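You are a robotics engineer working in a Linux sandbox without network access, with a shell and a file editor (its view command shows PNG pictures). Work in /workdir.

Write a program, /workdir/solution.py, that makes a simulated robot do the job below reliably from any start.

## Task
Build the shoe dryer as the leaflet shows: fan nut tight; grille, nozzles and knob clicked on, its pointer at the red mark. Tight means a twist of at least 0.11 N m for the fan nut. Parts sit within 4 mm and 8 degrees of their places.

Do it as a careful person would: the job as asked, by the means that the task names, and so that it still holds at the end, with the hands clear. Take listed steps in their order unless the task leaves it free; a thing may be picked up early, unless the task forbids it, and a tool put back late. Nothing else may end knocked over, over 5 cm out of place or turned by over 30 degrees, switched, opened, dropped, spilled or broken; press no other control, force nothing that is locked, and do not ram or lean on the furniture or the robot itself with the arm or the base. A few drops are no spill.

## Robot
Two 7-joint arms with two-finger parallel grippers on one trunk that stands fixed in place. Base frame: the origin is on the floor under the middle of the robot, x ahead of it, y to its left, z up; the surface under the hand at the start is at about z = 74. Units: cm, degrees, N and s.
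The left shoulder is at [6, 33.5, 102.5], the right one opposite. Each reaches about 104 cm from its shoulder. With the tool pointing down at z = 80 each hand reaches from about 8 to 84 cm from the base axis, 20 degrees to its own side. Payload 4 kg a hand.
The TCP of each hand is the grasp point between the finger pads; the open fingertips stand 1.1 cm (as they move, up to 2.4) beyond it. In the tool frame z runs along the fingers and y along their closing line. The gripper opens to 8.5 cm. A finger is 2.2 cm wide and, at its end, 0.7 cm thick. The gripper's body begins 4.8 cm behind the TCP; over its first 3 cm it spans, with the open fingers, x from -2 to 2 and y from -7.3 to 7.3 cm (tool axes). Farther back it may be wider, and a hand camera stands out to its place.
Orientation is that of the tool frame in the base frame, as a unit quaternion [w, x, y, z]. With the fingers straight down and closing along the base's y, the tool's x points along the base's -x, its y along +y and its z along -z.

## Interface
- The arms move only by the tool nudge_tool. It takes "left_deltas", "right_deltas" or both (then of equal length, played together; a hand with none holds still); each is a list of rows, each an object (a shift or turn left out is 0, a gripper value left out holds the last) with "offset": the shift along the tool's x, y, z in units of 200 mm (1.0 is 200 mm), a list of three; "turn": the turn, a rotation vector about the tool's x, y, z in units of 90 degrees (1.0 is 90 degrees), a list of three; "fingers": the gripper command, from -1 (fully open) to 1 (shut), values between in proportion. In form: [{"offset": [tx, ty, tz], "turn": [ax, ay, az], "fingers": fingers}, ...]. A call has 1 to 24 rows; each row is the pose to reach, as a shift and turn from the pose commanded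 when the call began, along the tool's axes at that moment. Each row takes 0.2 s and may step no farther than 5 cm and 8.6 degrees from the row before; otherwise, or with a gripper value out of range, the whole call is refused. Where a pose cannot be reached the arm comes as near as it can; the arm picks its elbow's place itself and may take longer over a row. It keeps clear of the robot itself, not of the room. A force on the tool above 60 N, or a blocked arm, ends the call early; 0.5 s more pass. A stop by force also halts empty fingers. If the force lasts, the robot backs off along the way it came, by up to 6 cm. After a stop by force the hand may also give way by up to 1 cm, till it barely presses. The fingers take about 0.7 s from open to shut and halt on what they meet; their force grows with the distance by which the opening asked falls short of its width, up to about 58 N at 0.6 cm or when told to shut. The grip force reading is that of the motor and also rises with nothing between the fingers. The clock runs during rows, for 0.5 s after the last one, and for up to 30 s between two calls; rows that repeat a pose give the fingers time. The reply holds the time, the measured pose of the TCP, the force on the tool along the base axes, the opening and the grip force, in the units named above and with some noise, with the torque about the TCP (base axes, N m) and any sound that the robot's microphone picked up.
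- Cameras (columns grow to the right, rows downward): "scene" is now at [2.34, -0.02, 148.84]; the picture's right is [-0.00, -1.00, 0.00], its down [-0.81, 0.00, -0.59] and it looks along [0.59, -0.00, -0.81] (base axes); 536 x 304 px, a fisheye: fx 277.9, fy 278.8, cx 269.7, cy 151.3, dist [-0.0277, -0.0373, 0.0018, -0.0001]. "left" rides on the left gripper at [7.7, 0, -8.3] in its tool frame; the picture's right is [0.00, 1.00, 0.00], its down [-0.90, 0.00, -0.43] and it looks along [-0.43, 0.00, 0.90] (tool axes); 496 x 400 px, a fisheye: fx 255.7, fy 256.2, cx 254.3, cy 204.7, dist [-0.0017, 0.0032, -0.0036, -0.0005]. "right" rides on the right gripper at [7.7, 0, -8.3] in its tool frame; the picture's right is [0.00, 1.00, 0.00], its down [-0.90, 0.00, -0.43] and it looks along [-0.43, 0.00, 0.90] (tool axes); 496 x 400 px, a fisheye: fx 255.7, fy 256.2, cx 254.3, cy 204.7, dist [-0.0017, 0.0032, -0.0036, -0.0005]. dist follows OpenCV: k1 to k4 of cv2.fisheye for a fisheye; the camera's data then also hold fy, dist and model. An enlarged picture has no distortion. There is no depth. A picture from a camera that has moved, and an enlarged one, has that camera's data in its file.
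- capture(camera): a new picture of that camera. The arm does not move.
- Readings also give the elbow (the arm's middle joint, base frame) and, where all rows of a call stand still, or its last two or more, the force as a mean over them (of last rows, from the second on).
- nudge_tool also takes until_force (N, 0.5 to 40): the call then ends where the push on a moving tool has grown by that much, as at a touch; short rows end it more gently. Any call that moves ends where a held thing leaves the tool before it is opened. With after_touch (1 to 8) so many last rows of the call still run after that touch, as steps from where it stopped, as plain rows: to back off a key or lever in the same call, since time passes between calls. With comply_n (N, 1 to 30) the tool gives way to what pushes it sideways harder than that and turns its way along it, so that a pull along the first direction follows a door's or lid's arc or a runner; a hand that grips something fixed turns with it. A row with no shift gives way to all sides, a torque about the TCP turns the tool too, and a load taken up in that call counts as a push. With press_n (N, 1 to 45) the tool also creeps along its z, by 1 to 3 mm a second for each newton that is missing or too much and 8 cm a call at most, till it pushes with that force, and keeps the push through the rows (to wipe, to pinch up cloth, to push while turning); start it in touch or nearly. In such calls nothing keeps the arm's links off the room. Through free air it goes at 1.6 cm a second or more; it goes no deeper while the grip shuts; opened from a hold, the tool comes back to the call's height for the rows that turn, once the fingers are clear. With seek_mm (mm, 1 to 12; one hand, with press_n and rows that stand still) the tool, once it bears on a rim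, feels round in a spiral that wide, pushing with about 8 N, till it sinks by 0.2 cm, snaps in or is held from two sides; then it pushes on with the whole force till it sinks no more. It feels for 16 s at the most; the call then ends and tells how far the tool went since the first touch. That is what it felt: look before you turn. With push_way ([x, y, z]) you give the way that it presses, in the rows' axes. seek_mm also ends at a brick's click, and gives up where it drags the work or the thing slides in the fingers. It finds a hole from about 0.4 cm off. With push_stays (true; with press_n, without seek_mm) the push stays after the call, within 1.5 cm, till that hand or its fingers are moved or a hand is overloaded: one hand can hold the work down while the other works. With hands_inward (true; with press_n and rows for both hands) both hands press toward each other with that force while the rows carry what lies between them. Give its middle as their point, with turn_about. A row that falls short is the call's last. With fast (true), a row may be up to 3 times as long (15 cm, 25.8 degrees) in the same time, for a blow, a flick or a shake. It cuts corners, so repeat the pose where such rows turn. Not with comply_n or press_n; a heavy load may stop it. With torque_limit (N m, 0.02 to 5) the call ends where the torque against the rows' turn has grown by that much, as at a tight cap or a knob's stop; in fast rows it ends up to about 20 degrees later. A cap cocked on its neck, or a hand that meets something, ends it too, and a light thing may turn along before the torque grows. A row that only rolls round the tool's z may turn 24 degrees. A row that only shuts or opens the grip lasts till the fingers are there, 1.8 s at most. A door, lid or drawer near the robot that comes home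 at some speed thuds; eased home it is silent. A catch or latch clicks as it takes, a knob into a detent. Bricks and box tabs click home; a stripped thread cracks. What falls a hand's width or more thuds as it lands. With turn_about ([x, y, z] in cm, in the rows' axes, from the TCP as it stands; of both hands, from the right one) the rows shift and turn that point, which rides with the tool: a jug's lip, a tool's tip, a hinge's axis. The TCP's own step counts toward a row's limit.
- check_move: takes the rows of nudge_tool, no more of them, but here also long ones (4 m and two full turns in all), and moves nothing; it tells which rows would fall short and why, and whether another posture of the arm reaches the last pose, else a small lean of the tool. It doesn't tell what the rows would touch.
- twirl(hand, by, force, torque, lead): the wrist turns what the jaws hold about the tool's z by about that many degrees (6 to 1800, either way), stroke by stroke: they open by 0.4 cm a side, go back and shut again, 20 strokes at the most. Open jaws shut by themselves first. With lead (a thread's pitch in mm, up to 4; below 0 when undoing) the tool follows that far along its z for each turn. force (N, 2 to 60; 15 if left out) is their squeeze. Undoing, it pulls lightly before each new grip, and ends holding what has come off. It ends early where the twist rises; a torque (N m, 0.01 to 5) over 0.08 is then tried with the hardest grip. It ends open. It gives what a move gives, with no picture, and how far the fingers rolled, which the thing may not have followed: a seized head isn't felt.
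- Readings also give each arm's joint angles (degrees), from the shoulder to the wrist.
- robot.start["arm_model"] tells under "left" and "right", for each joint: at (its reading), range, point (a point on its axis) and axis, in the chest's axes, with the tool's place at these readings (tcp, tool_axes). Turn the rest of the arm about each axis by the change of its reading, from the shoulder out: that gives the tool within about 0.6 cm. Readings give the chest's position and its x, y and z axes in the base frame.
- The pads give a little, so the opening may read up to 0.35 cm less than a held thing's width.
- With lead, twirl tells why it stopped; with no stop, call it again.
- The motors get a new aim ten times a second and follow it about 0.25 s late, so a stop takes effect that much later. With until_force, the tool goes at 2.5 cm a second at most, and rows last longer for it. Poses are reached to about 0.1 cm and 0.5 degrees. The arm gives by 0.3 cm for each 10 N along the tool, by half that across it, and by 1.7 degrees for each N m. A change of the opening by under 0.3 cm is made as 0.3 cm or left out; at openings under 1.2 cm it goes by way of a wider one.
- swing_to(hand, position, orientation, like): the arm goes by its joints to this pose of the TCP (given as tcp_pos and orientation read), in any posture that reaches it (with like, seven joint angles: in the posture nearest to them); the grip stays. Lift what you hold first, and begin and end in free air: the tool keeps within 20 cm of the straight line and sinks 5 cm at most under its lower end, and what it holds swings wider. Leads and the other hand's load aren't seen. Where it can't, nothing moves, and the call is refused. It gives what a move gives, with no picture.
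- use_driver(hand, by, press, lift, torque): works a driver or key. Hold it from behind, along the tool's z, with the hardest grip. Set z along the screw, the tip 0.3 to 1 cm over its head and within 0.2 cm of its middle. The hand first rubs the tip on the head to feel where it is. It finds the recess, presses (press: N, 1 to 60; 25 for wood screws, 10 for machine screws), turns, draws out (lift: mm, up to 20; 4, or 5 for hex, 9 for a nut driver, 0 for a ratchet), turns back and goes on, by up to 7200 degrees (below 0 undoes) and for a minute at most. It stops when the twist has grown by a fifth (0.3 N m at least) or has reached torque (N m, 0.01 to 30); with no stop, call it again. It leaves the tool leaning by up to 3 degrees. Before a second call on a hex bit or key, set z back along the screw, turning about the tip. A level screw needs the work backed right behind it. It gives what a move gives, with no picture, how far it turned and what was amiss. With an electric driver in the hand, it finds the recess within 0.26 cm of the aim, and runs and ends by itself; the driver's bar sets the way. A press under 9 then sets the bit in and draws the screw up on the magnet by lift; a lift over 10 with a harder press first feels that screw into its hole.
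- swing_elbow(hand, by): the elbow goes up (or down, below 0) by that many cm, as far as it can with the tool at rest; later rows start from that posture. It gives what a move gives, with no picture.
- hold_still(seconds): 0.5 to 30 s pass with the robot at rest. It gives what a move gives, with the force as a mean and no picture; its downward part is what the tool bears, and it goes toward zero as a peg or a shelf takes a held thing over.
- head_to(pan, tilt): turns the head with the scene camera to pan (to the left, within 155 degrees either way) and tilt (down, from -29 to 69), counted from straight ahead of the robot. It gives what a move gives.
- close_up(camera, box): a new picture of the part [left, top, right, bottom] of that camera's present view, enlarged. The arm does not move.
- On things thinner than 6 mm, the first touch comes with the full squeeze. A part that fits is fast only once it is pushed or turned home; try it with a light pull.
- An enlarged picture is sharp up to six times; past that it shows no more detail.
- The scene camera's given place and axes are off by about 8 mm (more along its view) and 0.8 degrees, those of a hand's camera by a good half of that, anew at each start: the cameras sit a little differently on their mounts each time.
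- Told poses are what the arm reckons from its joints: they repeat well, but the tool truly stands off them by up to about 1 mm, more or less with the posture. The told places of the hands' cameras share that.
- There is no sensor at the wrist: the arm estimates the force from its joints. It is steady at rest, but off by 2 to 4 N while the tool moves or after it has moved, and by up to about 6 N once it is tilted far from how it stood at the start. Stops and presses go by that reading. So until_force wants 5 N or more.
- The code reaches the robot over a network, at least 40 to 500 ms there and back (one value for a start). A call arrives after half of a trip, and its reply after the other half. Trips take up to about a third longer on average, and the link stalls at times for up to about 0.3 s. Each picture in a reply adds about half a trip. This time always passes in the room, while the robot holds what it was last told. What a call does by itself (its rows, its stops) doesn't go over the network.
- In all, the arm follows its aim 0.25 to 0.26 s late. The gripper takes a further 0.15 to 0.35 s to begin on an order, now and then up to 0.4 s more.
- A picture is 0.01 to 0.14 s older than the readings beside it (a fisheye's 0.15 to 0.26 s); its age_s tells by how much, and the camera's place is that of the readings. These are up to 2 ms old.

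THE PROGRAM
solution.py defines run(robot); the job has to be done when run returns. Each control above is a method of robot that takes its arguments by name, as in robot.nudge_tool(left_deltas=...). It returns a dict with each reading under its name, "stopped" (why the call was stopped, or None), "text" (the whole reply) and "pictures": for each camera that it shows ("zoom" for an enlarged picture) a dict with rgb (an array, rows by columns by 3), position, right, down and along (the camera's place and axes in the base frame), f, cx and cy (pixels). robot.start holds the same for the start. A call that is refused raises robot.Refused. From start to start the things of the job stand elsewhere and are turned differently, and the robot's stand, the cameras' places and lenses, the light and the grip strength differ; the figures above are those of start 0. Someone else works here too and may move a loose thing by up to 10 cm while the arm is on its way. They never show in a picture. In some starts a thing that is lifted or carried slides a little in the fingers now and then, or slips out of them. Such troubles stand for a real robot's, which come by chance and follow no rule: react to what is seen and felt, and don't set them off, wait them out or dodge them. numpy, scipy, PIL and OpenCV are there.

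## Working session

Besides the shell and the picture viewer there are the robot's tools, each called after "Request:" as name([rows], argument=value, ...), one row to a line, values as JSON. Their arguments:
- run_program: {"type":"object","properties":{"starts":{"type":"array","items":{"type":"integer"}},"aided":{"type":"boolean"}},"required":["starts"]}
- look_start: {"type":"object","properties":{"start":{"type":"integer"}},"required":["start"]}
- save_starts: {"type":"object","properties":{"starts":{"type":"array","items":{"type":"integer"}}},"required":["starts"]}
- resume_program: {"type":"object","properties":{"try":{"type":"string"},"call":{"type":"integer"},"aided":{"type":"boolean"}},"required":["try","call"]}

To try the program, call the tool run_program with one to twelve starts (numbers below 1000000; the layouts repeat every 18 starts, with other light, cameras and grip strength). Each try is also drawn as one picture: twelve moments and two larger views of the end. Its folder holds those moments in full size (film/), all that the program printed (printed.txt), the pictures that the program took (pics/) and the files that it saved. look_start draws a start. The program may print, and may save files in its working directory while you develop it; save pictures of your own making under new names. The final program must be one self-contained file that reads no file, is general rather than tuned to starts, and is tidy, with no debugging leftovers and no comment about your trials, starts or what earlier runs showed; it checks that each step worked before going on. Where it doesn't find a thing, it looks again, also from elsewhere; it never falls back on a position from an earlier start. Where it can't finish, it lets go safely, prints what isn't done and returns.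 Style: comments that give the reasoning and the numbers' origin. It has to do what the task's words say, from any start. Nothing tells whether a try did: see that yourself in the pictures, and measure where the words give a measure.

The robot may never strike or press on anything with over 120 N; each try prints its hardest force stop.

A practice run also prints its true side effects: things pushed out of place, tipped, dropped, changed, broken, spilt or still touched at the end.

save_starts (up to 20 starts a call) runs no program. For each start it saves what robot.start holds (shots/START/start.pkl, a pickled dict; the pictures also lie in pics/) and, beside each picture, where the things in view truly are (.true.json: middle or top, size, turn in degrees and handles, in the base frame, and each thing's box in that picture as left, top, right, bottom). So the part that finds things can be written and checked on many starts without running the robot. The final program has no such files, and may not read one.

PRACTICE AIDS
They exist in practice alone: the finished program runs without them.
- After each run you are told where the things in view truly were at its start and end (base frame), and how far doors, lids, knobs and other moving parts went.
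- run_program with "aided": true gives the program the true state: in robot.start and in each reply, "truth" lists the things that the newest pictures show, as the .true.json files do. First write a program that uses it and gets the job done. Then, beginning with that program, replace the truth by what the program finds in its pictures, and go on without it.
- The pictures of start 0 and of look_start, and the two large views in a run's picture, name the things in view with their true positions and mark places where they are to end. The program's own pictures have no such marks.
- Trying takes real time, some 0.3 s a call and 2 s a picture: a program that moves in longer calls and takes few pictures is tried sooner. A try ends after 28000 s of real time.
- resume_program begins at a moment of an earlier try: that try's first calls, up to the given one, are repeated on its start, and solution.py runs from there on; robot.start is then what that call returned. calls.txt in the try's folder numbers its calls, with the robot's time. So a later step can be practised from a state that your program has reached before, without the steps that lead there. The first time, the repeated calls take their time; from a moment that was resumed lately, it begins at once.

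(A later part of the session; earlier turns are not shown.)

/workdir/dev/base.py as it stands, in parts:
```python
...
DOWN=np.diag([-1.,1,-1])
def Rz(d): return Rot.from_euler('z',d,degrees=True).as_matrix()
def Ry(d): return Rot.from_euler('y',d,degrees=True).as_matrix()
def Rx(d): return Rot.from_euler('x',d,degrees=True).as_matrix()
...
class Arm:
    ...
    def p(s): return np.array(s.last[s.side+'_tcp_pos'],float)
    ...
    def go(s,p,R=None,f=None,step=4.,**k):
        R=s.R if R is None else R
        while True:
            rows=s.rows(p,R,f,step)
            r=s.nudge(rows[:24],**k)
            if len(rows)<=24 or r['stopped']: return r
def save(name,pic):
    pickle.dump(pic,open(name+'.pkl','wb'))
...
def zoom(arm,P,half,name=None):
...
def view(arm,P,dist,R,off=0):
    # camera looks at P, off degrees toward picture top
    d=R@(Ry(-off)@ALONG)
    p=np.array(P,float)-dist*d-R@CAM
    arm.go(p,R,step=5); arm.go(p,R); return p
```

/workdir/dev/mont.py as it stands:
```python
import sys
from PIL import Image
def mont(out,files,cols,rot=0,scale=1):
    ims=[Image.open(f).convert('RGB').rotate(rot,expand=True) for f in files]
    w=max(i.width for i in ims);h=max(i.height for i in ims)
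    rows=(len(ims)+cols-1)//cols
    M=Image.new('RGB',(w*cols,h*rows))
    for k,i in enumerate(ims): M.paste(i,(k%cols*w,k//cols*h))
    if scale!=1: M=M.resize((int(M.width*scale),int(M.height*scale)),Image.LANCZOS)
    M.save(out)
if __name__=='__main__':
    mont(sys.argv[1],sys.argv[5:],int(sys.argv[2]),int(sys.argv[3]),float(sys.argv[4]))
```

View /workdir/pics/a.png

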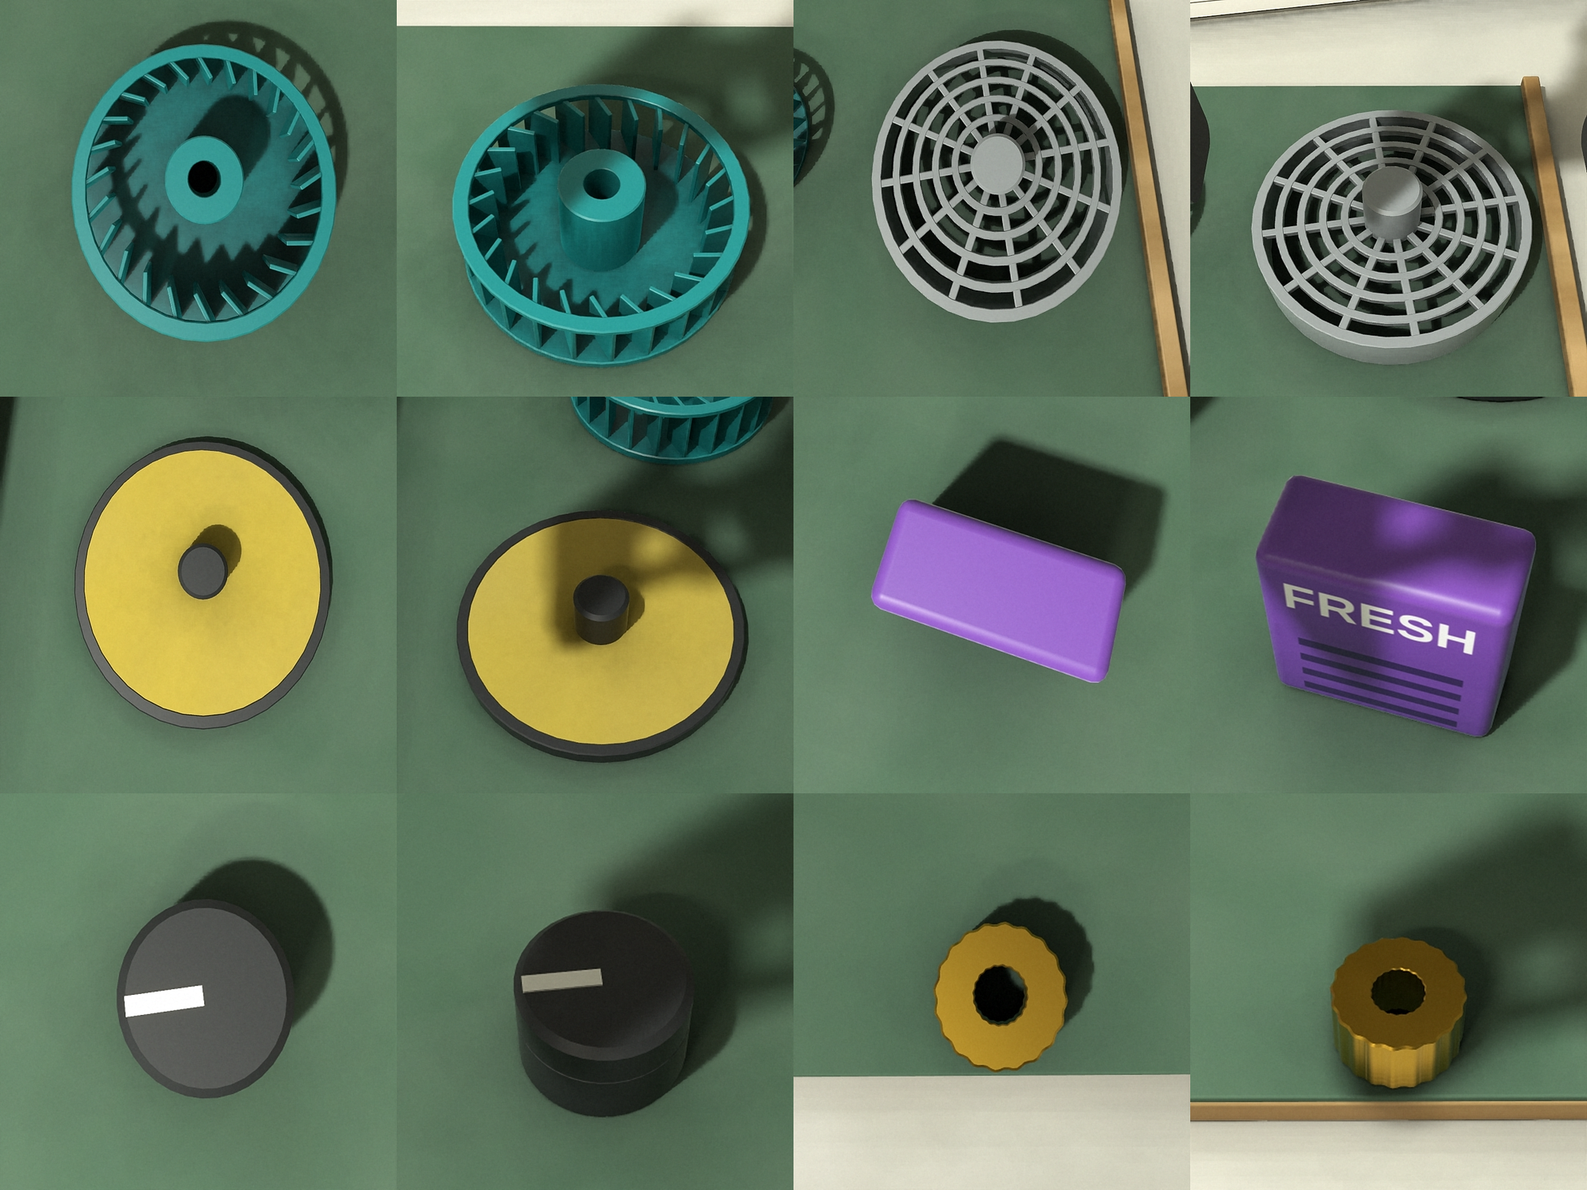

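View /workdir/pics/b.png

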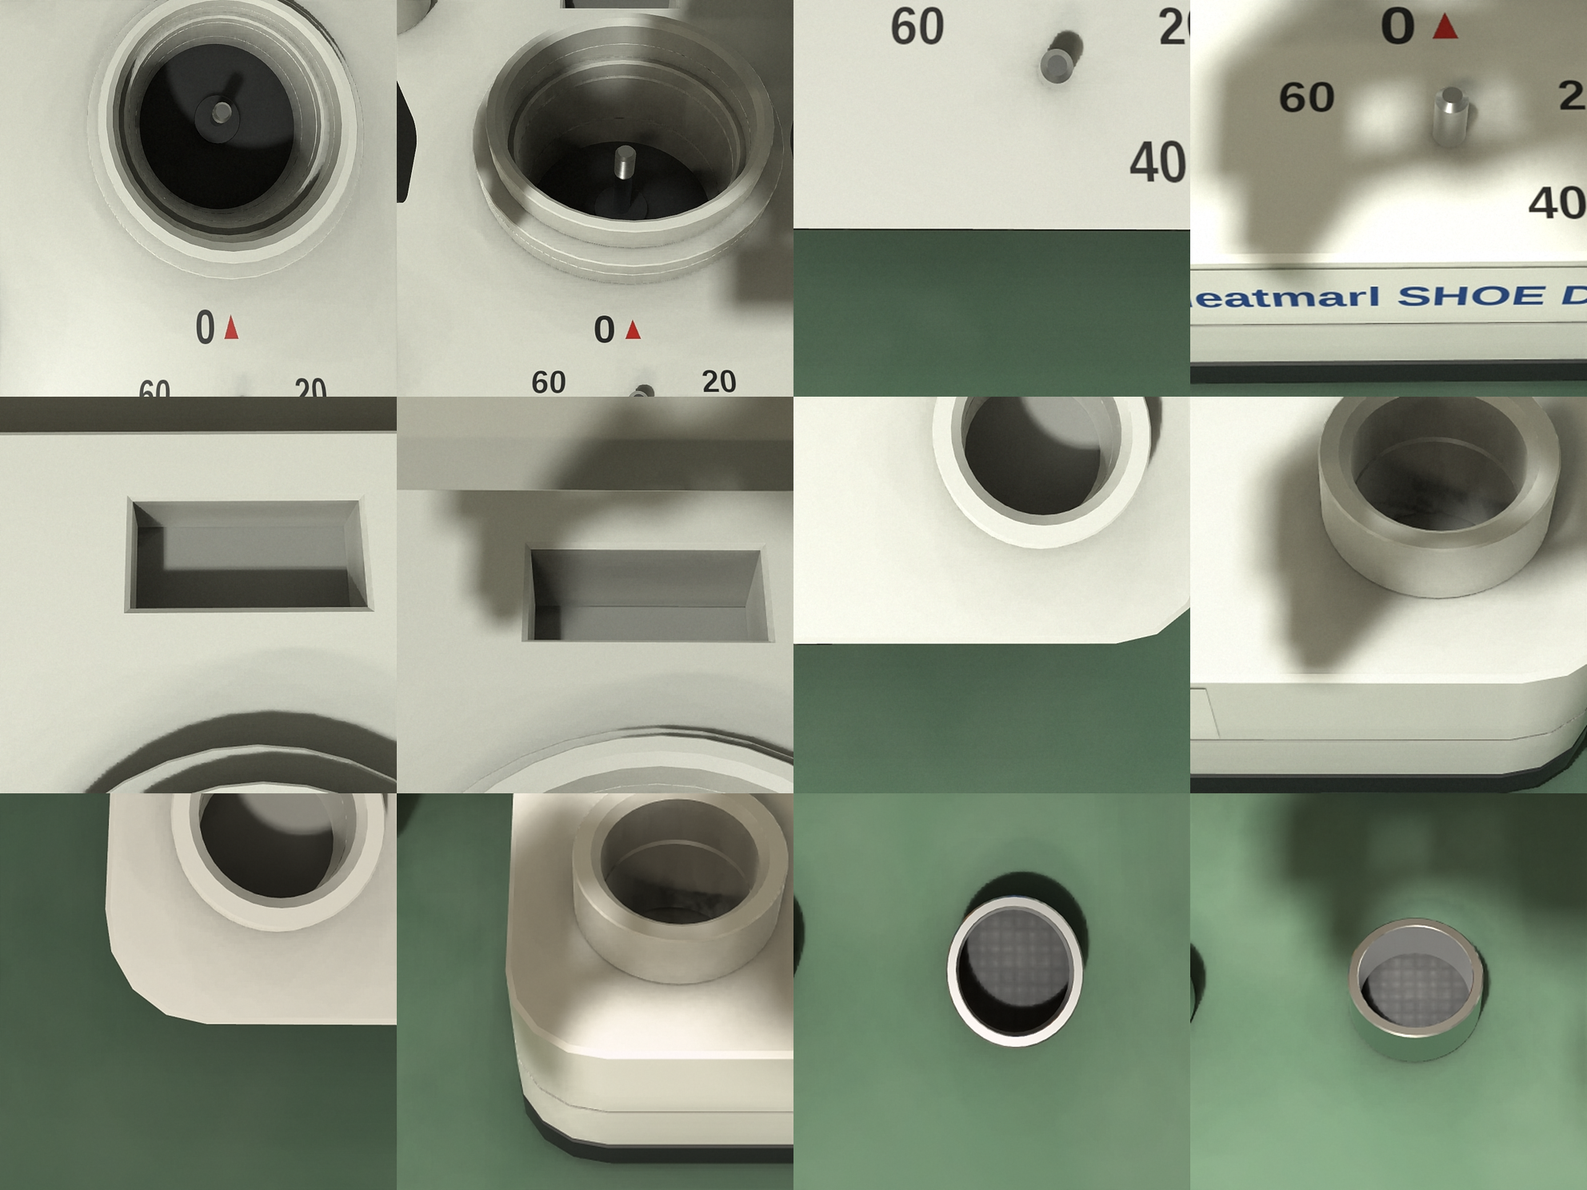

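View /workdir/pics/c.png

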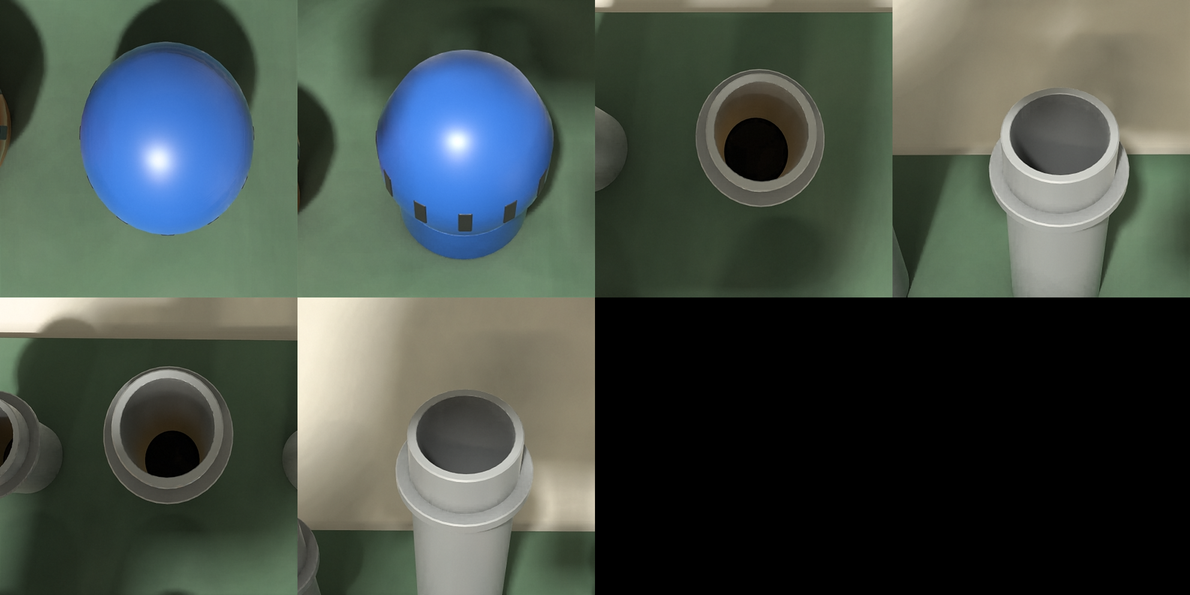

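```bash
cd /workdir; cat dev/base.py > solution.py; cat >> solution.py <<'E'
def run(robot):
    L=Arm(robot,'left');A=Arm(robot,'right')
    r=L.go([40,40,112],DOWN)
    D=np.array([47.5,-7.3,80])
    for arm,sg in ((A,-1),(L,1)):
        k=0
        for yaw,tilt,dist,off,roll in [(0,0,22,10,0),(0,-20,25,0,0),(0,15,32,20,0),(45,0,25,-5,15),(90,0,22,10,0),(90,20,24,25,0),(135,0,30,0,-15),(180,0,22,10,0),(180,20,24,0,0),(225,0,26,25,0),(270,0,22,10,0)]:
            R=Rz(sg*yaw)@Ry(tilt)@Rx(roll)@DOWN
            view(arm,D,dist,R,off)
            print(arm.side,k,arm.p,arm.last[arm.side+'_joint angles'],arm.last['stopped'])
            zoom(arm,D,6,f'cal_{arm.side}_{k:02d}');k+=1
        arm.go(arm.p+[0,0,8])
        for yaw in (180,90,0): arm.go([45,sg*25,110],Rz(sg*yaw)@DOWN)
        arm.go([35,sg*40,112],DOWN)
E
```

```text
(no output)
```

Request:
run_program(starts=[0])

```text
start 0: the program ran to its end; ended at 88 s after 77 calls; force stops 0; side effects: none; picture: runs/006_start0/film.png
truly, at the start (base frame, cm): fan wheel middle [65.2, -33.7, 76.3], turned -180.0 degrees; dust filter middle [54.5, -31.0, 75.9], turned -90.0 degrees; scent cartridge middle [41.8, -28.1, 77.4], turned 73.0 degrees; lint strainer middle [47.5, 14.0, 75.6], turned -90.0 degrees; long air pipe middle [67.5, 35.0, 81.9], turned -90.0 degrees; lint strainer middle [47.5, 21.0, 75.6], turned -90.0 degrees; long air pipe middle [67.5, 21.0, 81.9], turned -90.0 degrees; lint strainer middle [47.5, 28.0, 75.6], turned -90.0 degrees; short air pipe middle [67.5, 14.0, 79.4], turned -90.0 degrees; lint strainer middle [47.5, 35.0, 75.6], turned -90.0 degrees; short air pipe middle [67.5, 28.0, 79.4], turned -90.0 degrees; fan nut middle [37.8, -40.0, 75.5],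 turned -140.0 degrees; fan grille middle [64.5, -46.7, 76.7], turned -111.0 degrees; timer knob middle [46.8, -44.6, 75.9], turned 7.0 degrees; blue shoe nozzle middle [57.0, 14.0, 78.0], turned -90.0 degrees; blue shoe nozzle middle [57.0, 29.0, 78.0], turned -90.0 degrees
truly, at the end (base frame, cm): fan wheel middle [65.2, -33.7, 76.3], turned -180.0 degrees; dust filter middle [54.5, -31.0, 75.9], turned -90.0 degrees; scent cartridge middle [41.8, -28.1, 77.4], turned 73.0 degrees; lint strainer middle [47.5, 14.0, 75.6], turned -90.0 degrees; long air pipe middle [67.5, 35.0, 81.9], turned -90.0 degrees; lint strainer middle [47.5, 21.0, 75.6], turned -90.0 degrees; long air pipe middle [67.5, 21.0, 81.9], turned -90.0 degrees; lint strainer middle [47.5, 28.0, 75.6], turned -90.0 degrees; short air pipe middle [67.5, 14.0, 79.4], turned -90.0 degrees; lint strainer middle [47.5, 35.0, 75.6], turned -90.0 degrees; short air pipe middle [67.5, 28.0, 79.4], turned -90.0 degrees; fan nut middle [37.8, -40.0, 75.5], turned -140.0 degrees; fan grille middle [64.5, -46.7, 76.7], turned -111.0 degrees; timer knob middle [46.8, -44.6, 75.9], turned 7.0 degrees; blue shoe nozzle middle [57.0, 14.0, 78.0], turned -90.0 degrees; blue shoe nozzle middle [57.0, 29.0, 78.0], turned -90.0 degrees
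right 0 [42.5  -7.31 89.68] [3.3, 37.6, -50.1, 98.3, 32.8, 59.8, 115.2] None
right 1 [39.85 -7.33 92.39] [13.7, 22.2, -44.4, 115.8, 47.0, 45.8, 92.7] None
right 2 [36.5  -7.29 97.55] [0.7, 36.0, -55.5, 88.2, 17.5, 80.2, 122.5] None
right 3 [44.04 -9.27 94.56] [-3.2, 21.5, -42.5, 108.8, 18.2, 41.3, 87.3] None
right 4 [47.54 -2.27 89.62] [22.3, 38.1, -23.7, 84.5, 16.5, 60.6, 40.2] None
right 5 [47.49  0.52 90.22] [6.6, 37.0, -35.0, 94.1, 5.2, 42.7, 53.0] None
right 6 [54.65 -7.14 98.16] [11.3, 41.6, -19.6, 61.6, -1.1, 83.0, 18.2] None
right 7 [52.53 -7.22 89.57] [27.2, 37.8, -2.9, 81.3, 2.1, 61.1, -30.5] None
right 8 [45.46 -7.27 93.41] [45.8, 19.6, 5.6, 108.9, 18.3, 37.9, -54.0] None
right 9 [ 56.23 -15.99  88.2 ] [23.8, 38.3, 8.8, 83.2, -6.2, 58.8, -58.6] None
right 10 [ 47.46 -12.3   89.63] [39.9, 30.6, 20.6, 96.4, -13.0, 55.7, -104.4] None
left 0 [42.5  -7.24 89.61] [23.5, 48.3, -47.9, 77.0, 35.8, 70.6, 106.3] None
left 1 [39.73 -7.37 92.36] [34.2, 35.7, -40.9, 94.2, 49.5, 59.5, 85.2] None
left 2 [36.57 -7.28 97.52] [22.1, 47.1, -53.0, 67.2, 22.1, 87.0, 110.9] None
left 3 [ 49.56 -10.84  94.53] [44.0, 70.1, -22.6, 7.4, 21.6, 118.4, 87.9] None
left 4 [ 47.51 -12.37  89.59] [39.6, 50.5, -18.4, 58.2, 14.5, 73.6, 34.2] None
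left 5 [ 47.57 -15.06  90.17] [27.6, 45.0, -27.4, 75.2, 6.7, 48.5, 41.1] None
left 6 [ 47.68 -14.4   98.08] [55.7, 51.4, -0.6, 40.2, 15.6, 91.6, -11.1] None
left 7 [52.58 -7.35 89.67] [41.5, 48.6, 1.5, 59.2, -1.1, 72.0, -40.2] None
left 8 [45.44 -7.26 93.32] [60.8, 32.1, 10.7, 88.1, 12.8, 48.8, -59.9] None
left 9 [56.25  1.47 88.29] [38.2, 46.3, 12.6, 67.3, -9.7, 67.3, -70.8] None
left 10 [47.54 -2.2  89.52] [53.3, 40.5, 23.8, 78.8, -17.1, 64.5, -117.0] None
```

```bash
cd /workdir; D=runs/006_start0; python3 dev/mont.py pics/a.png 6 0 0.45 $D/cal_right_*.png $D/cal_left_0[0-6].png
```

```text
(no output)
```

View /workdir/pics/a.png

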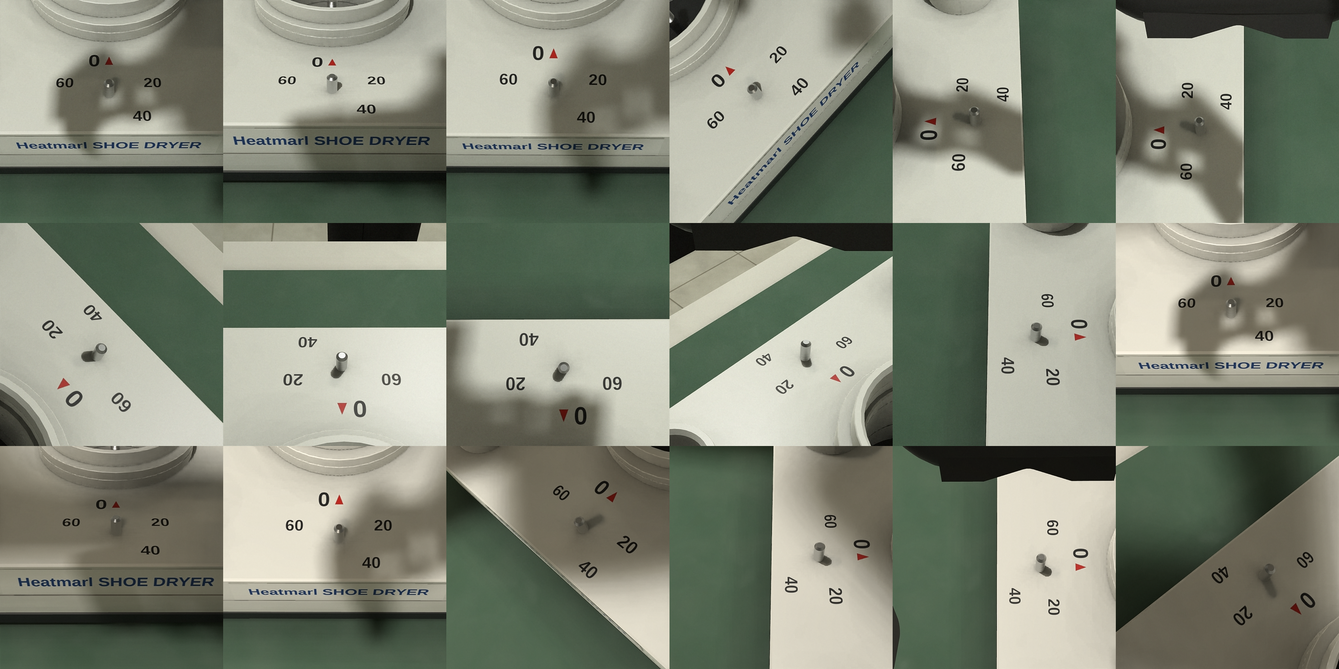

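```bash
cd /workdir; cat > dev/geo.py <<'E'
import numpy as np, cv2, pickle, glob
from scipy.spatial.transform import Rotation as Rot
from scipy.optimize import least_squares
class Cam:
    def __init__(s,pic,corr=None):
        s.pic=pic;s.rgb=pic['rgb']
        A=np.c_[pic['right'],pic['down'],pic['along']];u,_,v=np.linalg.svd(A);s.A0=u@v;s.p0=np.array(pic['position'],float)
        s.set(corr if corr is not None else np.zeros(6))
    def set(s,c):
        s.p=s.p0+s.A0@c[:3];s.A=s.A0@Rot.from_rotvec(c[3:],degrees=True).as_matrix();return s
    def proj(s,P):
        pic=s.pic;Q=(np.asarray(P,float)-s.p)@s.A;x,y,z=Q[...,0],Q[...,1],Q[...,2]
        if pic.get('model')=='fisheye':
            r=np.hypot(x,y)+1e-12;t=np.arctan2(r,z);k=pic['dist']
            td=t*(1+k[0]*t**2+k[1]*t**4+k[2]*t**6+k[3]*t**8)
            return np.stack([pic['cx']+pic['f']*td*x/r,pic['cy']+pic['fy']*td*y/r],-1)
        return np.stack([pic['cx']+pic['f']*x/z,pic['cy']+pic['f']*y/z],-1)
    def ray(s,uv):
        pic=s.pic;uv=np.asarray(uv,float)
        d=np.stack([(uv[...,0]-pic['cx'])/pic['f'],(uv[...,1]-pic['cy'])/pic['f'],np.ones(uv.shape[:-1])],-1)
        return d@s.A.T
    def hit(s,uv,z):
        d=s.ray(uv);return s.p+d*((z-s.p[2])/d[...,2])[...,None]
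    def rect(s,c,half,res,z):
        n=int(round(half/res));g=np.arange(-n,n+1)*res
        P=np.stack(np.broadcast_arrays(c[0]-g[:,None],c[1]-g[None,:],z),-1)
        uv=s.proj(P).astype(np.float32)
        return cv2.remap(s.rgb,uv[...,0],uv[...,1],cv2.INTER_LINEAR),P
def load(f): return pickle.load(open(f,'rb'))
E
cat > dev/cal0.py <<'E'
from geo import *
def blobs(cam,c,z):
    im,P=cam.rect(c,6.5,0.025,z)
    g=cv2.GaussianBlur(im[...,1].astype(np.float32),(0,0),0.8)
    bg=cv2.morphologyEx(g,cv2.MORPH_CLOSE,cv2.getStructuringElement(cv2.MORPH_ELLIPSE,(31,31)))
    d=1-g/(bg+1)
    n,lab,st,cen=cv2.connectedComponentsWithStats((d>0.33).astype(np.uint8))
    out=[]
    for i in range(1,n):
        a=st[i,4]*0.025**2
        if 0.08<a<0.7:
            m=lab==i
            out.append((P[m].mean(0),a,(im[m][:,0].astype(float)/ (im[m][:,1]+1.)).mean()))
    return out
for side in ('right','left'):
    cams=[Cam(load(f)) for f in sorted(glob.glob(f'../runs/006_start0/cal_{side}_*.pkl'))]
    obs=[];ref=None
    for k,c in enumerate(cams):
        B=blobs(c,[47.5,-7.3],80)
        red=max(B,key=lambda b:b[2])[0]
        if ref is None:
            ref=[b[0]-red for b in B if -7<b[0][0]-red[0]<1 and abs(b[0][1]-red[1])<4 and np.hypot(*(b[0]-red)[:2]-[-2.1,0])>1.3]
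            print(np.round(ref,2),[round(b[1],2) for b in B]); red0=red
        for j,q in enumerate(ref):
            d=[np.linalg.norm(b[0]-red-q) for b in B];i=np.argmin(d)
            if d[i]<0.3: obs.append((k,j,c.proj(B[i][0])))
    def res(x):
        P=x[6:].reshape(-1,3)
        for c in cams:c.set(x[:6])
        return np.concatenate([(cams[k].hit(uv,P[j,2])-P[j])[:2] for k,j,uv in obs])
    x0=np.r_[np.zeros(6),(np.array(ref)+red0).ravel()]
    r=least_squares(res,x0,loss='soft_l1',f_scale=0.05)
    print(side,len(obs),'corr',r.x[:6].round(3));print(r.x[6:].reshape(-1,3).round(3))
    e=res(r.x).reshape(-1,2);ks=np.array([o[0] for o in obs])
    for k in range(len(cams)): print(k,(ks==k).sum(),e[ks==k].mean(0).round(3),e[ks==k].std(0).round(3))
    np.save(f'corr0_{side}.npy',r.x[:6])
E
cd dev; python3 cal0.py
```

```text
[[ 0.12  0.94  0.  ]
 [ 0.    0.    0.  ]
 [-1.67  3.02  0.  ]
 [-1.66  2.44  0.  ]
 [-1.66 -2.42  0.  ]
 [-1.66 -2.98  0.  ]
 [-4.15 -1.72  0.  ]
 [-4.14 -2.25  0.  ]
 [-6.17  0.63  0.  ]
 [-6.17 -0.03  0.  ]
 [-6.16 -0.74  0.  ]
 [-6.15 -1.38  0.  ]
 [-6.16 -2.3   0.  ]
 [-6.14 -3.    0.  ]
 [-6.12 -3.65  0.  ]
 [-6.23  3.74  0.  ]
 [-6.2   2.77  0.  ]
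 [-6.23  2.08  0.  ]] [np.float64(0.37), np.float64(0.18), np.float64(0.21), np.float64(0.21), np.float64(0.18), np.float64(0.21), np.float64(0.12), np.float64(0.19), np.float64(0.2), np.float64(0.13), np.float64(0.13), np.float64(0.13), np.float64(0.14), np.float64(0.13), np.float64(0.14), np.float64(0.15), np.float64(0.08), np.float64(0.14), np.float64(0.14), np.float64(0.09), np.float64(0.1), np.float64(0.13), np.float64(0.09)]
right 107 corr [ 0.255  0.251  0.243  0.011 -0.298  0.093]
[[ 51.79   -6.155  80.471]
 [ 51.671  -7.07   80.473]
 [ 50.044  -4.133  80.475]
 [ 50.06   -4.692  80.474]
 [ 50.045  -9.405  80.476]
 [ 50.059  -9.951  80.474]
 [ 47.631  -8.714  80.482]
 [ 47.645  -9.232  80.481]
 [ 46.472  -6.391  79.152]
 [ 46.431  -7.072  79.226]
 [ 46.479  -7.813  79.148]
 [ 46.299  -8.459  79.463]
 [ 46.395  -9.427  79.293]
 [ 46.415 -10.144  79.284]
 [ 37.736  -7.905  93.669]
 [ 46.49   -3.121  79.015]
 [ 46.433  -4.165  79.17 ]
 [ 46.436  -4.876  79.118]]
0 18 [-0.007 -0.001] [0.01  0.004]
1 8 [-0.024  0.001] [0.002 0.006]
2 17 [-0.007  0.003] [0.006 0.004]
3 8 [-0.001 -0.017] [0.002 0.003]
4 8 [ 0.018 -0.009] [0.004 0.004]
5 8 [0.028 0.022] [0.003 0.004]
6 8 [-0.026 -0.025] [0.002 0.003]
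7 8 [0.001 0.025] [0.004 0.003]
8 8 [ 0.006 -0.058] [0.004 0.005]
9 8 [0.    0.042] [0.002 0.002]
10 8 [0.029 0.005] [0.003 0.003]
[[ 0.12  0.93  0.  ]
 [ 0.    0.    0.  ]
 [-1.64 -2.4   0.  ]
 [-1.62 -2.96  0.  ]
 [-1.68  3.01  0.  ]
 [-1.66  2.44  0.  ]
 [-4.11 -1.69  0.  ]
 [-4.1  -2.21  0.  ]
 [-6.09 -3.6   0.  ]
 [-6.15  0.67  0.  ]
 [-6.14  0.03  0.  ]
 [-6.14 -0.69  0.  ]
 [-6.13 -1.33  0.  ]
 [-6.13 -2.25  0.  ]
 [-6.12 -2.94  0.  ]
 [-6.21  3.77  0.  ]
 [-6.18  2.79  0.  ]
 [-6.21  2.11  0.  ]] [np.float64(0.36), np.float64(0.18), np.float64(0.19), np.float64(0.21), np.float64(0.2), np.float64(0.2), np.float64(0.18), np.float64(0.2), np.float64(0.09), np.float64(0.13), np.float64(0.12), np.float64(0.13), np.float64(0.14), np.float64(0.13), np.float64(0.14), np.float64(0.15), np.float64(0.13), np.float64(0.15), np.float64(0.08), np.float64(0.09), np.float64(0.13), np.float64(0.09)]
left 107 corr [ 0.296  0.005 -0.067 -0.248  0.563 -0.18 ]
[[ 51.811  -6.136  80.587]
 [ 51.694  -7.051  80.591]
 [ 50.076  -9.394  80.597]
 [ 50.089  -9.937  80.6  ]
 [ 50.06   -4.117  80.578]
 [ 50.076  -4.678  80.58 ]
 [ 47.661  -8.712  80.592]
 [ 47.674  -9.229  80.596]
 [ 52.557 -12.845  69.609]
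 [ 46.56   -6.386  79.131]
 [ 46.491  -7.064  79.257]
 [ 46.548  -7.814  79.169]
 [ 46.51   -8.482  79.247]
 [ 46.545  -9.449  79.191]
 [ 46.549 -10.171  79.217]
 [ 46.506  -3.108  79.101]
 [ 46.564  -4.133  79.056]
 [ 46.559  -4.847  79.023]]
0 18 [-0.01   0.006] [0.012 0.005]
1 8 [0.005 0.011] [0.006 0.005]
2 17 [-0.007  0.001] [0.009 0.005]
3 8 [ 0.008 -0.019] [0.002 0.001]
4 8 [-0.005 -0.013] [0.003 0.002]
5 8 [0.015 0.   ] [0.003 0.002]
6 8 [-0.     0.018] [0.004 0.004]
7 8 [0.005 0.032] [0.003 0.003]
8 8 [-0.012 -0.012] [0.003 0.002]
9 8 [-0.006 -0.016] [0.002 0.002]
10 8 [ 0.031 -0.014] [0.003 0.003]
```

```bash
cd /workdir; cat dev/base.py > solution.py; cat >> solution.py <<'E'
def run(robot):
    L=Arm(robot,'left');A=Arm(robot,'right')
    r=L.go([40,40,112],DOWN)
    things={'fan':([65.2,-33.7,76.3],5),'grille':([64.5,-46.7,76.7],7),'filter':([54.5,-31,75.9],5.5),'knob':([46.8,-44.6,75.9],2.5),'nut':([37.8,-40,75.5],2.5),
       'well':([58.3,-7.07,80],7.5),'shaft':([58.3,-7.07,78],3),'spindle':([50,-7.07,81],2.5),'slot':([67.5,-7,80.5],4),'sockR':([49.7,-18.5,81],3.5),'sockB':([67,-18.5,81],3.5),'cart':([41.8,-28.1,77.4],4)}
    for k,(yaw,tilt) in enumerate([(-60,-20),(-180,0),(-120,15)]):
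      for n,(P,h) in things.items():
        if k==0: A.go(A.p+[0,0,4])
        R=Rz(yaw)@Ry(tilt)@DOWN
        view(A,P,27,R,0 if k<2 else 5)
        zoom(A,P,h,f'{n}_{k}')
    A.go([45,-30,110],Rz(-90)@DOWN);A.go([35,-40,110],DOWN)
    A=L
    things={'strainer':([47.5,14,75.6],2.5),'nozzle':([57,14,78],4.5),'pipe':([67.5,14,80],6),'sockL':([49.7,4.5,81],3.5),'sockC':([67,4.5,81],3.5)}
    for k,(yaw,tilt) in enumerate([(0,-35),(90,-35),(90,10)]):
      for n,(P,h) in things.items():
        R=Rz(yaw)@Ry(tilt)@DOWN
        if k<2 and n[:2]=='so': R=Rz(yaw)@Ry(-10)@DOWN
        view(A,P,36,R,0)
        zoom(A,P,h,f'{n}_{k}')
E
```

```text
(no output)
```

Request:
run_program(starts=[0])

```text
start 0: the program ran to its end; ended at 160 s after 168 calls; force stops 0; side effects: none; picture: runs/007_start0/film.png
truly, at the start (base frame, cm): fan wheel middle [65.2, -33.7, 76.3], turned -180.0 degrees; dust filter middle [54.5, -31.0, 75.9], turned -90.0 degrees; scent cartridge middle [41.8, -28.1, 77.4], turned 73.0 degrees; lint strainer middle [47.5, 14.0, 75.6], turned -90.0 degrees; long air pipe middle [67.5, 35.0, 81.9], turned -90.0 degrees; lint strainer middle [47.5, 21.0, 75.6], turned -90.0 degrees; long air pipe middle [67.5, 21.0, 81.9], turned -90.0 degrees; lint strainer middle [47.5, 28.0, 75.6], turned -90.0 degrees; short air pipe middle [67.5, 14.0, 79.4], turned -90.0 degrees; lint strainer middle [47.5, 35.0, 75.6], turned -90.0 degrees; short air pipe middle [67.5, 28.0, 79.4], turned -90.0 degrees; fan nut middle [37.8, -40.0, 75.5], turned -140.0 degrees; fan grille middle [64.5, -46.7, 76.7], turned -111.0 degrees; timer knob middle [46.8, -44.6, 75.9], turned 7.0 degrees; blue shoe nozzle middle [57.0, 14.0, 78.0],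 turned -90.0 degrees; blue shoe nozzle middle [57.0, 29.0, 78.0], turned -90.0 degrees
truly, at the end (base frame, cm): fan wheel middle [65.2, -33.7, 76.3], turned -180.0 degrees; dust filter middle [54.5, -31.0, 75.9], turned -90.0 degrees; scent cartridge middle [41.8, -28.1, 77.4], turned 73.0 degrees; lint strainer middle [47.5, 14.0, 75.6], turned -90.0 degrees; long air pipe middle [67.5, 35.0, 81.9], turned -90.0 degrees; lint strainer middle [47.5, 21.0, 75.6], turned -90.0 degrees; long air pipe middle [67.5, 21.0, 81.9], turned -90.0 degrees; lint strainer middle [47.5, 28.0, 75.6], turned -90.0 degrees; short air pipe middle [67.5, 14.0, 79.4], turned -90.0 degrees; lint strainer middle [47.5, 35.0, 75.6], turned -90.0 degrees; short air pipe middle [67.5, 28.0, 79.4], turned -90.0 degrees; fan nut middle [37.8, -40.0, 75.5], turned -140.0 degrees; fan grille middle [64.5, -46.7, 76.7], turned -111.0 degrees; timer knob middle [46.8, -44.6, 75.9], turned 7.0 degrees; blue shoe nozzle middle [57.0, 14.0, 78.0], turned -90.0 degrees; blue shoe nozzle middle [57.0, 29.0, 78.0], turned -90.0 degrees
```

```bash
cd /workdir/dev; cat > prof.py <<'E'
from geo import *
from scipy.optimize import minimize
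from scipy import ndimage as ni
import sys
corr={s:np.load(f'corr0_{s}.npy') for s in('left','right')}
def cams(n):
    out=[]
    for f in sorted(glob.glob(f'../runs/00[57]_start0/{n}_?.pkl')):
        p=load(f);c=Cam(p,corr[p['side']]);g=np.log(cv2.GaussianBlur(p['rgb'].astype(np.float32),(0,0),1.0)+15)
        c.gx=cv2.Sobel(g,cv2.CV_32F,1,0)/8;c.gy=cv2.Sobel(g,cv2.CV_32F,0,1)/8;out.append(c)
    return out
th=np.linspace(0,2*np.pi,90,endpoint=False)
def score(cs,cx,cy,r,z):
    r=np.asarray(r,float)[...,None];z=np.asarray(z,float)[...,None];tot=0
    P=np.stack(np.broadcast_arrays(cx+r*np.cos(th),cy+r*np.sin(th),z),-1);sh=P.shape[:-1];P=P.reshape(-1,90,3)
    for c in cs:
        uv=c.proj(P).astype(np.float32);t=np.roll(uv,-1,1)-np.roll(uv,1,1);t/=np.linalg.norm(t,axis=-1,keepdims=True)+1e-9
        gx=cv2.remap(c.gx,uv[...,0],uv[...,1],cv2.INTER_LINEAR);gy=cv2.remap(c.gy,uv[...,0],uv[...,1],cv2.INTER_LINEAR)
        n=np.linalg.norm(gx*t[...,1:]-gy*t[...,:1],axis=-1);a=np.linalg.norm(gx*t[...,:1]+gy*t[...,1:],axis=-1)
        s=np.maximum(n-a,0);s=s/(s+0.04)
        tot=tot+np.sqrt(s.mean(1)+0.01)
    return ((tot/len(cs))**2).reshape(sh[:-1])
T={'fan':(65.2,-33.7,4.2,74.5,78.2),'grille':(64.5,-46.7,6,74.5,79),'filter':(54.5,-31,4.8,74.5,77.3),'knob':(46.8,-44.6,1.8,74.5,77.3),'nut':(37.8,-40,1.5,74.5,76.6),
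 'well':(59,-7.07,6.2,75.5,84),'shaft':(59,-7.07,1.5,75.5,81.5),'spindle':(50.05,-7.07,0.7,80,82.5),'sockR':(50,-18.57,2.9,77,83.5),'sockB':(68,-18.57,2.9,77,83.5),'sockL':(50,4.43,2.9,77,83.5),'sockC':(68,4.43,2.9,77,83.5),
 'strainer':(47.5,14,1.9,74.5,76.8),'nozzle':(57,14,2.9,74.5,81.5),'pipe':(67.5,14,2.3,74.5,84.3)}
ims=[]
for n in sys.argv[1:]:
    cx,cy,rm,z0,z1=T[n];cs=cams(n)
    if n=='well': cs+=cams('shaft')[3:]
    r,z=np.meshgrid(np.arange(0.1,rm,0.04),np.arange(z0,z1,0.06))
    if n in('well','shaft') or n[:2] in('so','sp'):
        best=max(((np.sort(score(cs[-2:],cx+a,cy+b,r[::2,::1],z[::2,::1]).ravel())[-3:].sum(),a,b) for a in np.arange(-1.2,1.21,0.2) for b in (np.arange(-.6,.61,0.2) if n[:2]=='so' else [0])))
        cx+=best[1];cy+=best[2]
    S=score(cs,cx,cy,r,z);i=np.unravel_index(S.argmax(),S.shape)
    o=minimize(lambda x:-score(cs,x[0],x[1],x[2],x[3]),[cx,cy,r[i],z[i]],method='Nelder-Mead',options=dict(initial_simplex=np.array([cx,cy,r[i],z[i]])+np.vstack([np.zeros(4),np.eye(4)*.06])))
    cx,cy=o.x[:2];r,z=np.meshgrid(np.arange(0.1,rm,0.02),np.arange(z0,z1,0.03));S=np.vstack([score(cs,cx,cy,r[k:k+20],z[k:k+20]) for k in range(0,len(r),20)])
    pk=np.argwhere((S==ni.maximum_filter(S,(11,7)))&(S>0.3*S.max()));pk=sorted(pk,key=lambda i:-S[tuple(i)])[:12]
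    print(n,len(cs),'centre',round(cx,2),round(cy,2),' '.join(f'(r{r[tuple(i)]:.2f} z{z[tuple(i)]:.2f} {S[tuple(i)]:.2f})' for i in pk))
E
time python3 prof.py fan grille filter knob nut strainer nozzle pipe well shaft spindle sockR sockB sockL sockC; cd ..; D=runs/007_start0; python3 dev/mont.py pics/a.png 4 0 0.7 $D/{nozzle_0,nozzle_1,pipe_0,strainer_1,well_0,shaft_0,shaft_2,sockR_1,cart_0,cart_1,spindle_0,grille_0}.png
```

```text
fan 5 centre 65.19 -33.77 (r0.46 z77.68 0.82) (r3.78 z77.08 0.75) (r3.40 z77.02 0.74) (r1.08 z77.68 0.72) (r3.78 z75.13 0.53) (r3.88 z76.60 0.47) (r1.18 z75.49 0.45) (r3.96 z76.12 0.43) (r3.52 z76.51 0.41) (r4.04 z75.64 0.38) (r0.42 z76.87 0.35) (r1.16 z76.15 0.34)
grille 5 centre 64.48 -46.76 (r4.26 z76.93 0.72) (r5.02 z76.96 0.72) (r4.54 z76.90 0.72) (r5.44 z76.90 0.72) (r3.70 z76.90 0.70) (r3.40 z76.90 0.68) (r2.82 z76.90 0.64) (r2.56 z76.96 0.63) (r4.38 z76.48 0.61) (r1.10 z78.52 0.60) (r3.52 z76.45 0.58) (r4.80 z75.94 0.57)
filter 5 centre 54.52 -31.05 (r3.98 z75.61 0.89) (r0.80 z76.84 0.80) (r4.30 z75.58 0.73) (r0.70 z77.02 0.72) (r0.82 z75.64 0.59) (r4.36 z75.19 0.57) (r4.20 z74.71 0.44)
knob 5 centre 46.8 -44.65 (r1.34 z77.05 0.57) (r1.50 z76.84 0.54) (r1.52 z75.04 0.38) (r1.54 z76.24 0.38) (r1.46 z77.23 0.33) (r1.44 z76.09 0.27) (r1.40 z76.33 0.27)
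nut 5 centre 37.8 -40.02 (r0.44 z76.30 0.84) (r1.10 z76.27 0.74) (r1.18 z75.10 0.47) (r1.16 z75.61 0.37) (r0.48 z74.86 0.37) (r0.44 z75.04 0.36) (r0.30 z75.58 0.28) (r1.02 z74.53 0.25)
strainer 5 centre 47.48 13.94 (r1.48 z76.33 0.56) (r1.28 z76.45 0.48) (r1.52 z74.92 0.41) (r1.64 z76.42 0.39) (r1.32 z74.77 0.30) (r1.30 z75.43 0.29) (r1.78 z75.19 0.29) (r1.70 z75.43 0.29) (r1.28 z75.19 0.28) (r0.66 z76.78 0.24) (r1.00 z76.60 0.23) (r0.88 z76.78 0.23)
nozzle 5 centre 57.07 13.95 (r2.56 z79.06 0.45) (r2.60 z78.70 0.38) (r2.62 z78.16 0.36) (r2.10 z80.35 0.36) (r2.42 z80.20 0.30) (r2.12 z76.78 0.21) (r2.46 z77.05 0.21) (r2.74 z77.23 0.21) (r2.30 z81.40 0.20) (r1.74 z80.65 0.20) (r1.56 z80.74 0.20) (r2.10 z75.01 0.20)
pipe 5 centre 67.59 13.95 (r1.34 z83.95 0.73) (r1.60 z83.95 0.51) (r1.98 z82.48 0.51) (r2.00 z82.06 0.41) (r1.62 z82.57 0.34) (r1.64 z81.88 0.32) (r1.34 z81.37 0.31) (r1.32 z82.06 0.30) (r1.06 z83.77 0.30) (r1.46 z81.76 0.28) (r1.36 z81.76 0.28) (r0.66 z81.13 0.27)
well 5 centre 59.03 -7.04 (r0.30 z80.66 0.65) (r0.40 z80.51 0.59) (r1.16 z76.97 0.51) (r4.08 z76.58 0.51) (r4.38 z82.61 0.49) (r4.08 z81.53 0.48) (r0.38 z79.40 0.48) (r4.06 z81.14 0.47) (r4.00 z80.60 0.43) (r4.00 z78.26 0.43) (r4.42 z81.11 0.37) (r0.32 z76.79 0.37)
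shaft 5 centre 59.01 -7.07 (r0.40 z80.42 0.58) (r0.30 z80.57 0.54) (r0.40 z79.40 0.53) (r1.16 z76.85 0.46) (r0.36 z76.79 0.33) (r0.16 z78.95 0.32) (r0.40 z78.56 0.32) (r0.36 z78.35 0.31) (r1.18 z76.07 0.30) (r0.32 z77.96 0.30) (r0.22 z76.19 0.29) (r0.10 z75.68 0.29)
spindle 5 centre 49.23 -7.06 (r0.30 z81.41 0.65) (r0.18 z81.56 0.64) (r0.30 z80.36 0.28) (r0.40 z80.51 0.28) (r0.14 z81.20 0.27)
sockR 5 centre 51.15 -18.37 (r2.30 z80.57 0.33) (r2.18 z81.26 0.23) (r2.06 z81.35 0.23) (r2.06 z79.40 0.23) (r2.14 z79.67 0.22) (r0.54 z80.75 0.22) (r2.36 z81.62 0.20) (r1.56 z80.96 0.20) (r1.94 z81.05 0.20) (r2.36 z81.38 0.19) (r0.30 z78.50 0.19) (r1.06 z80.30 0.19)
sockB 3 centre 67.41 -17.89 (r1.66 z81.62 0.51) (r1.80 z82.01 0.49) (r2.28 z81.98 0.37) (r2.30 z80.42 0.34) (r1.54 z80.66 0.33) (r2.36 z80.72 0.33) (r1.86 z81.65 0.32) (r2.40 z81.11 0.29) (r1.78 z79.94 0.28) (r1.32 z79.25 0.27) (r2.02 z80.21 0.27) (r2.14 z79.91 0.25)
sockL 5 centre 50.55 3.73 (r1.66 z81.80 0.69) (r1.86 z82.04 0.43) (r2.24 z81.98 0.35) (r1.56 z80.69 0.34) (r2.26 z80.63 0.33) (r2.26 z80.84 0.31) (r1.82 z81.38 0.31) (r1.62 z80.93 0.30) (r1.72 z80.45 0.29) (r1.60 z78.95 0.28) (r1.92 z80.03 0.27) (r1.46 z79.13 0.27)
sockC 3 centre 67.42 3.7 (r1.68 z81.86 0.65) (r1.82 z82.10 0.45) (r1.46 z80.93 0.43) (r2.24 z82.07 0.38) (r1.56 z80.69 0.35) (r2.42 z80.93 0.34) (r1.24 z81.23 0.34) (r2.02 z82.40 0.33) (r2.26 z80.69 0.32) (r1.98 z80.12 0.30) (r2.08 z80.00 0.30) (r2.46 z81.38 0.28)
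real	0m41.728s
user	0m44.115s
sys	0m1.335s
```

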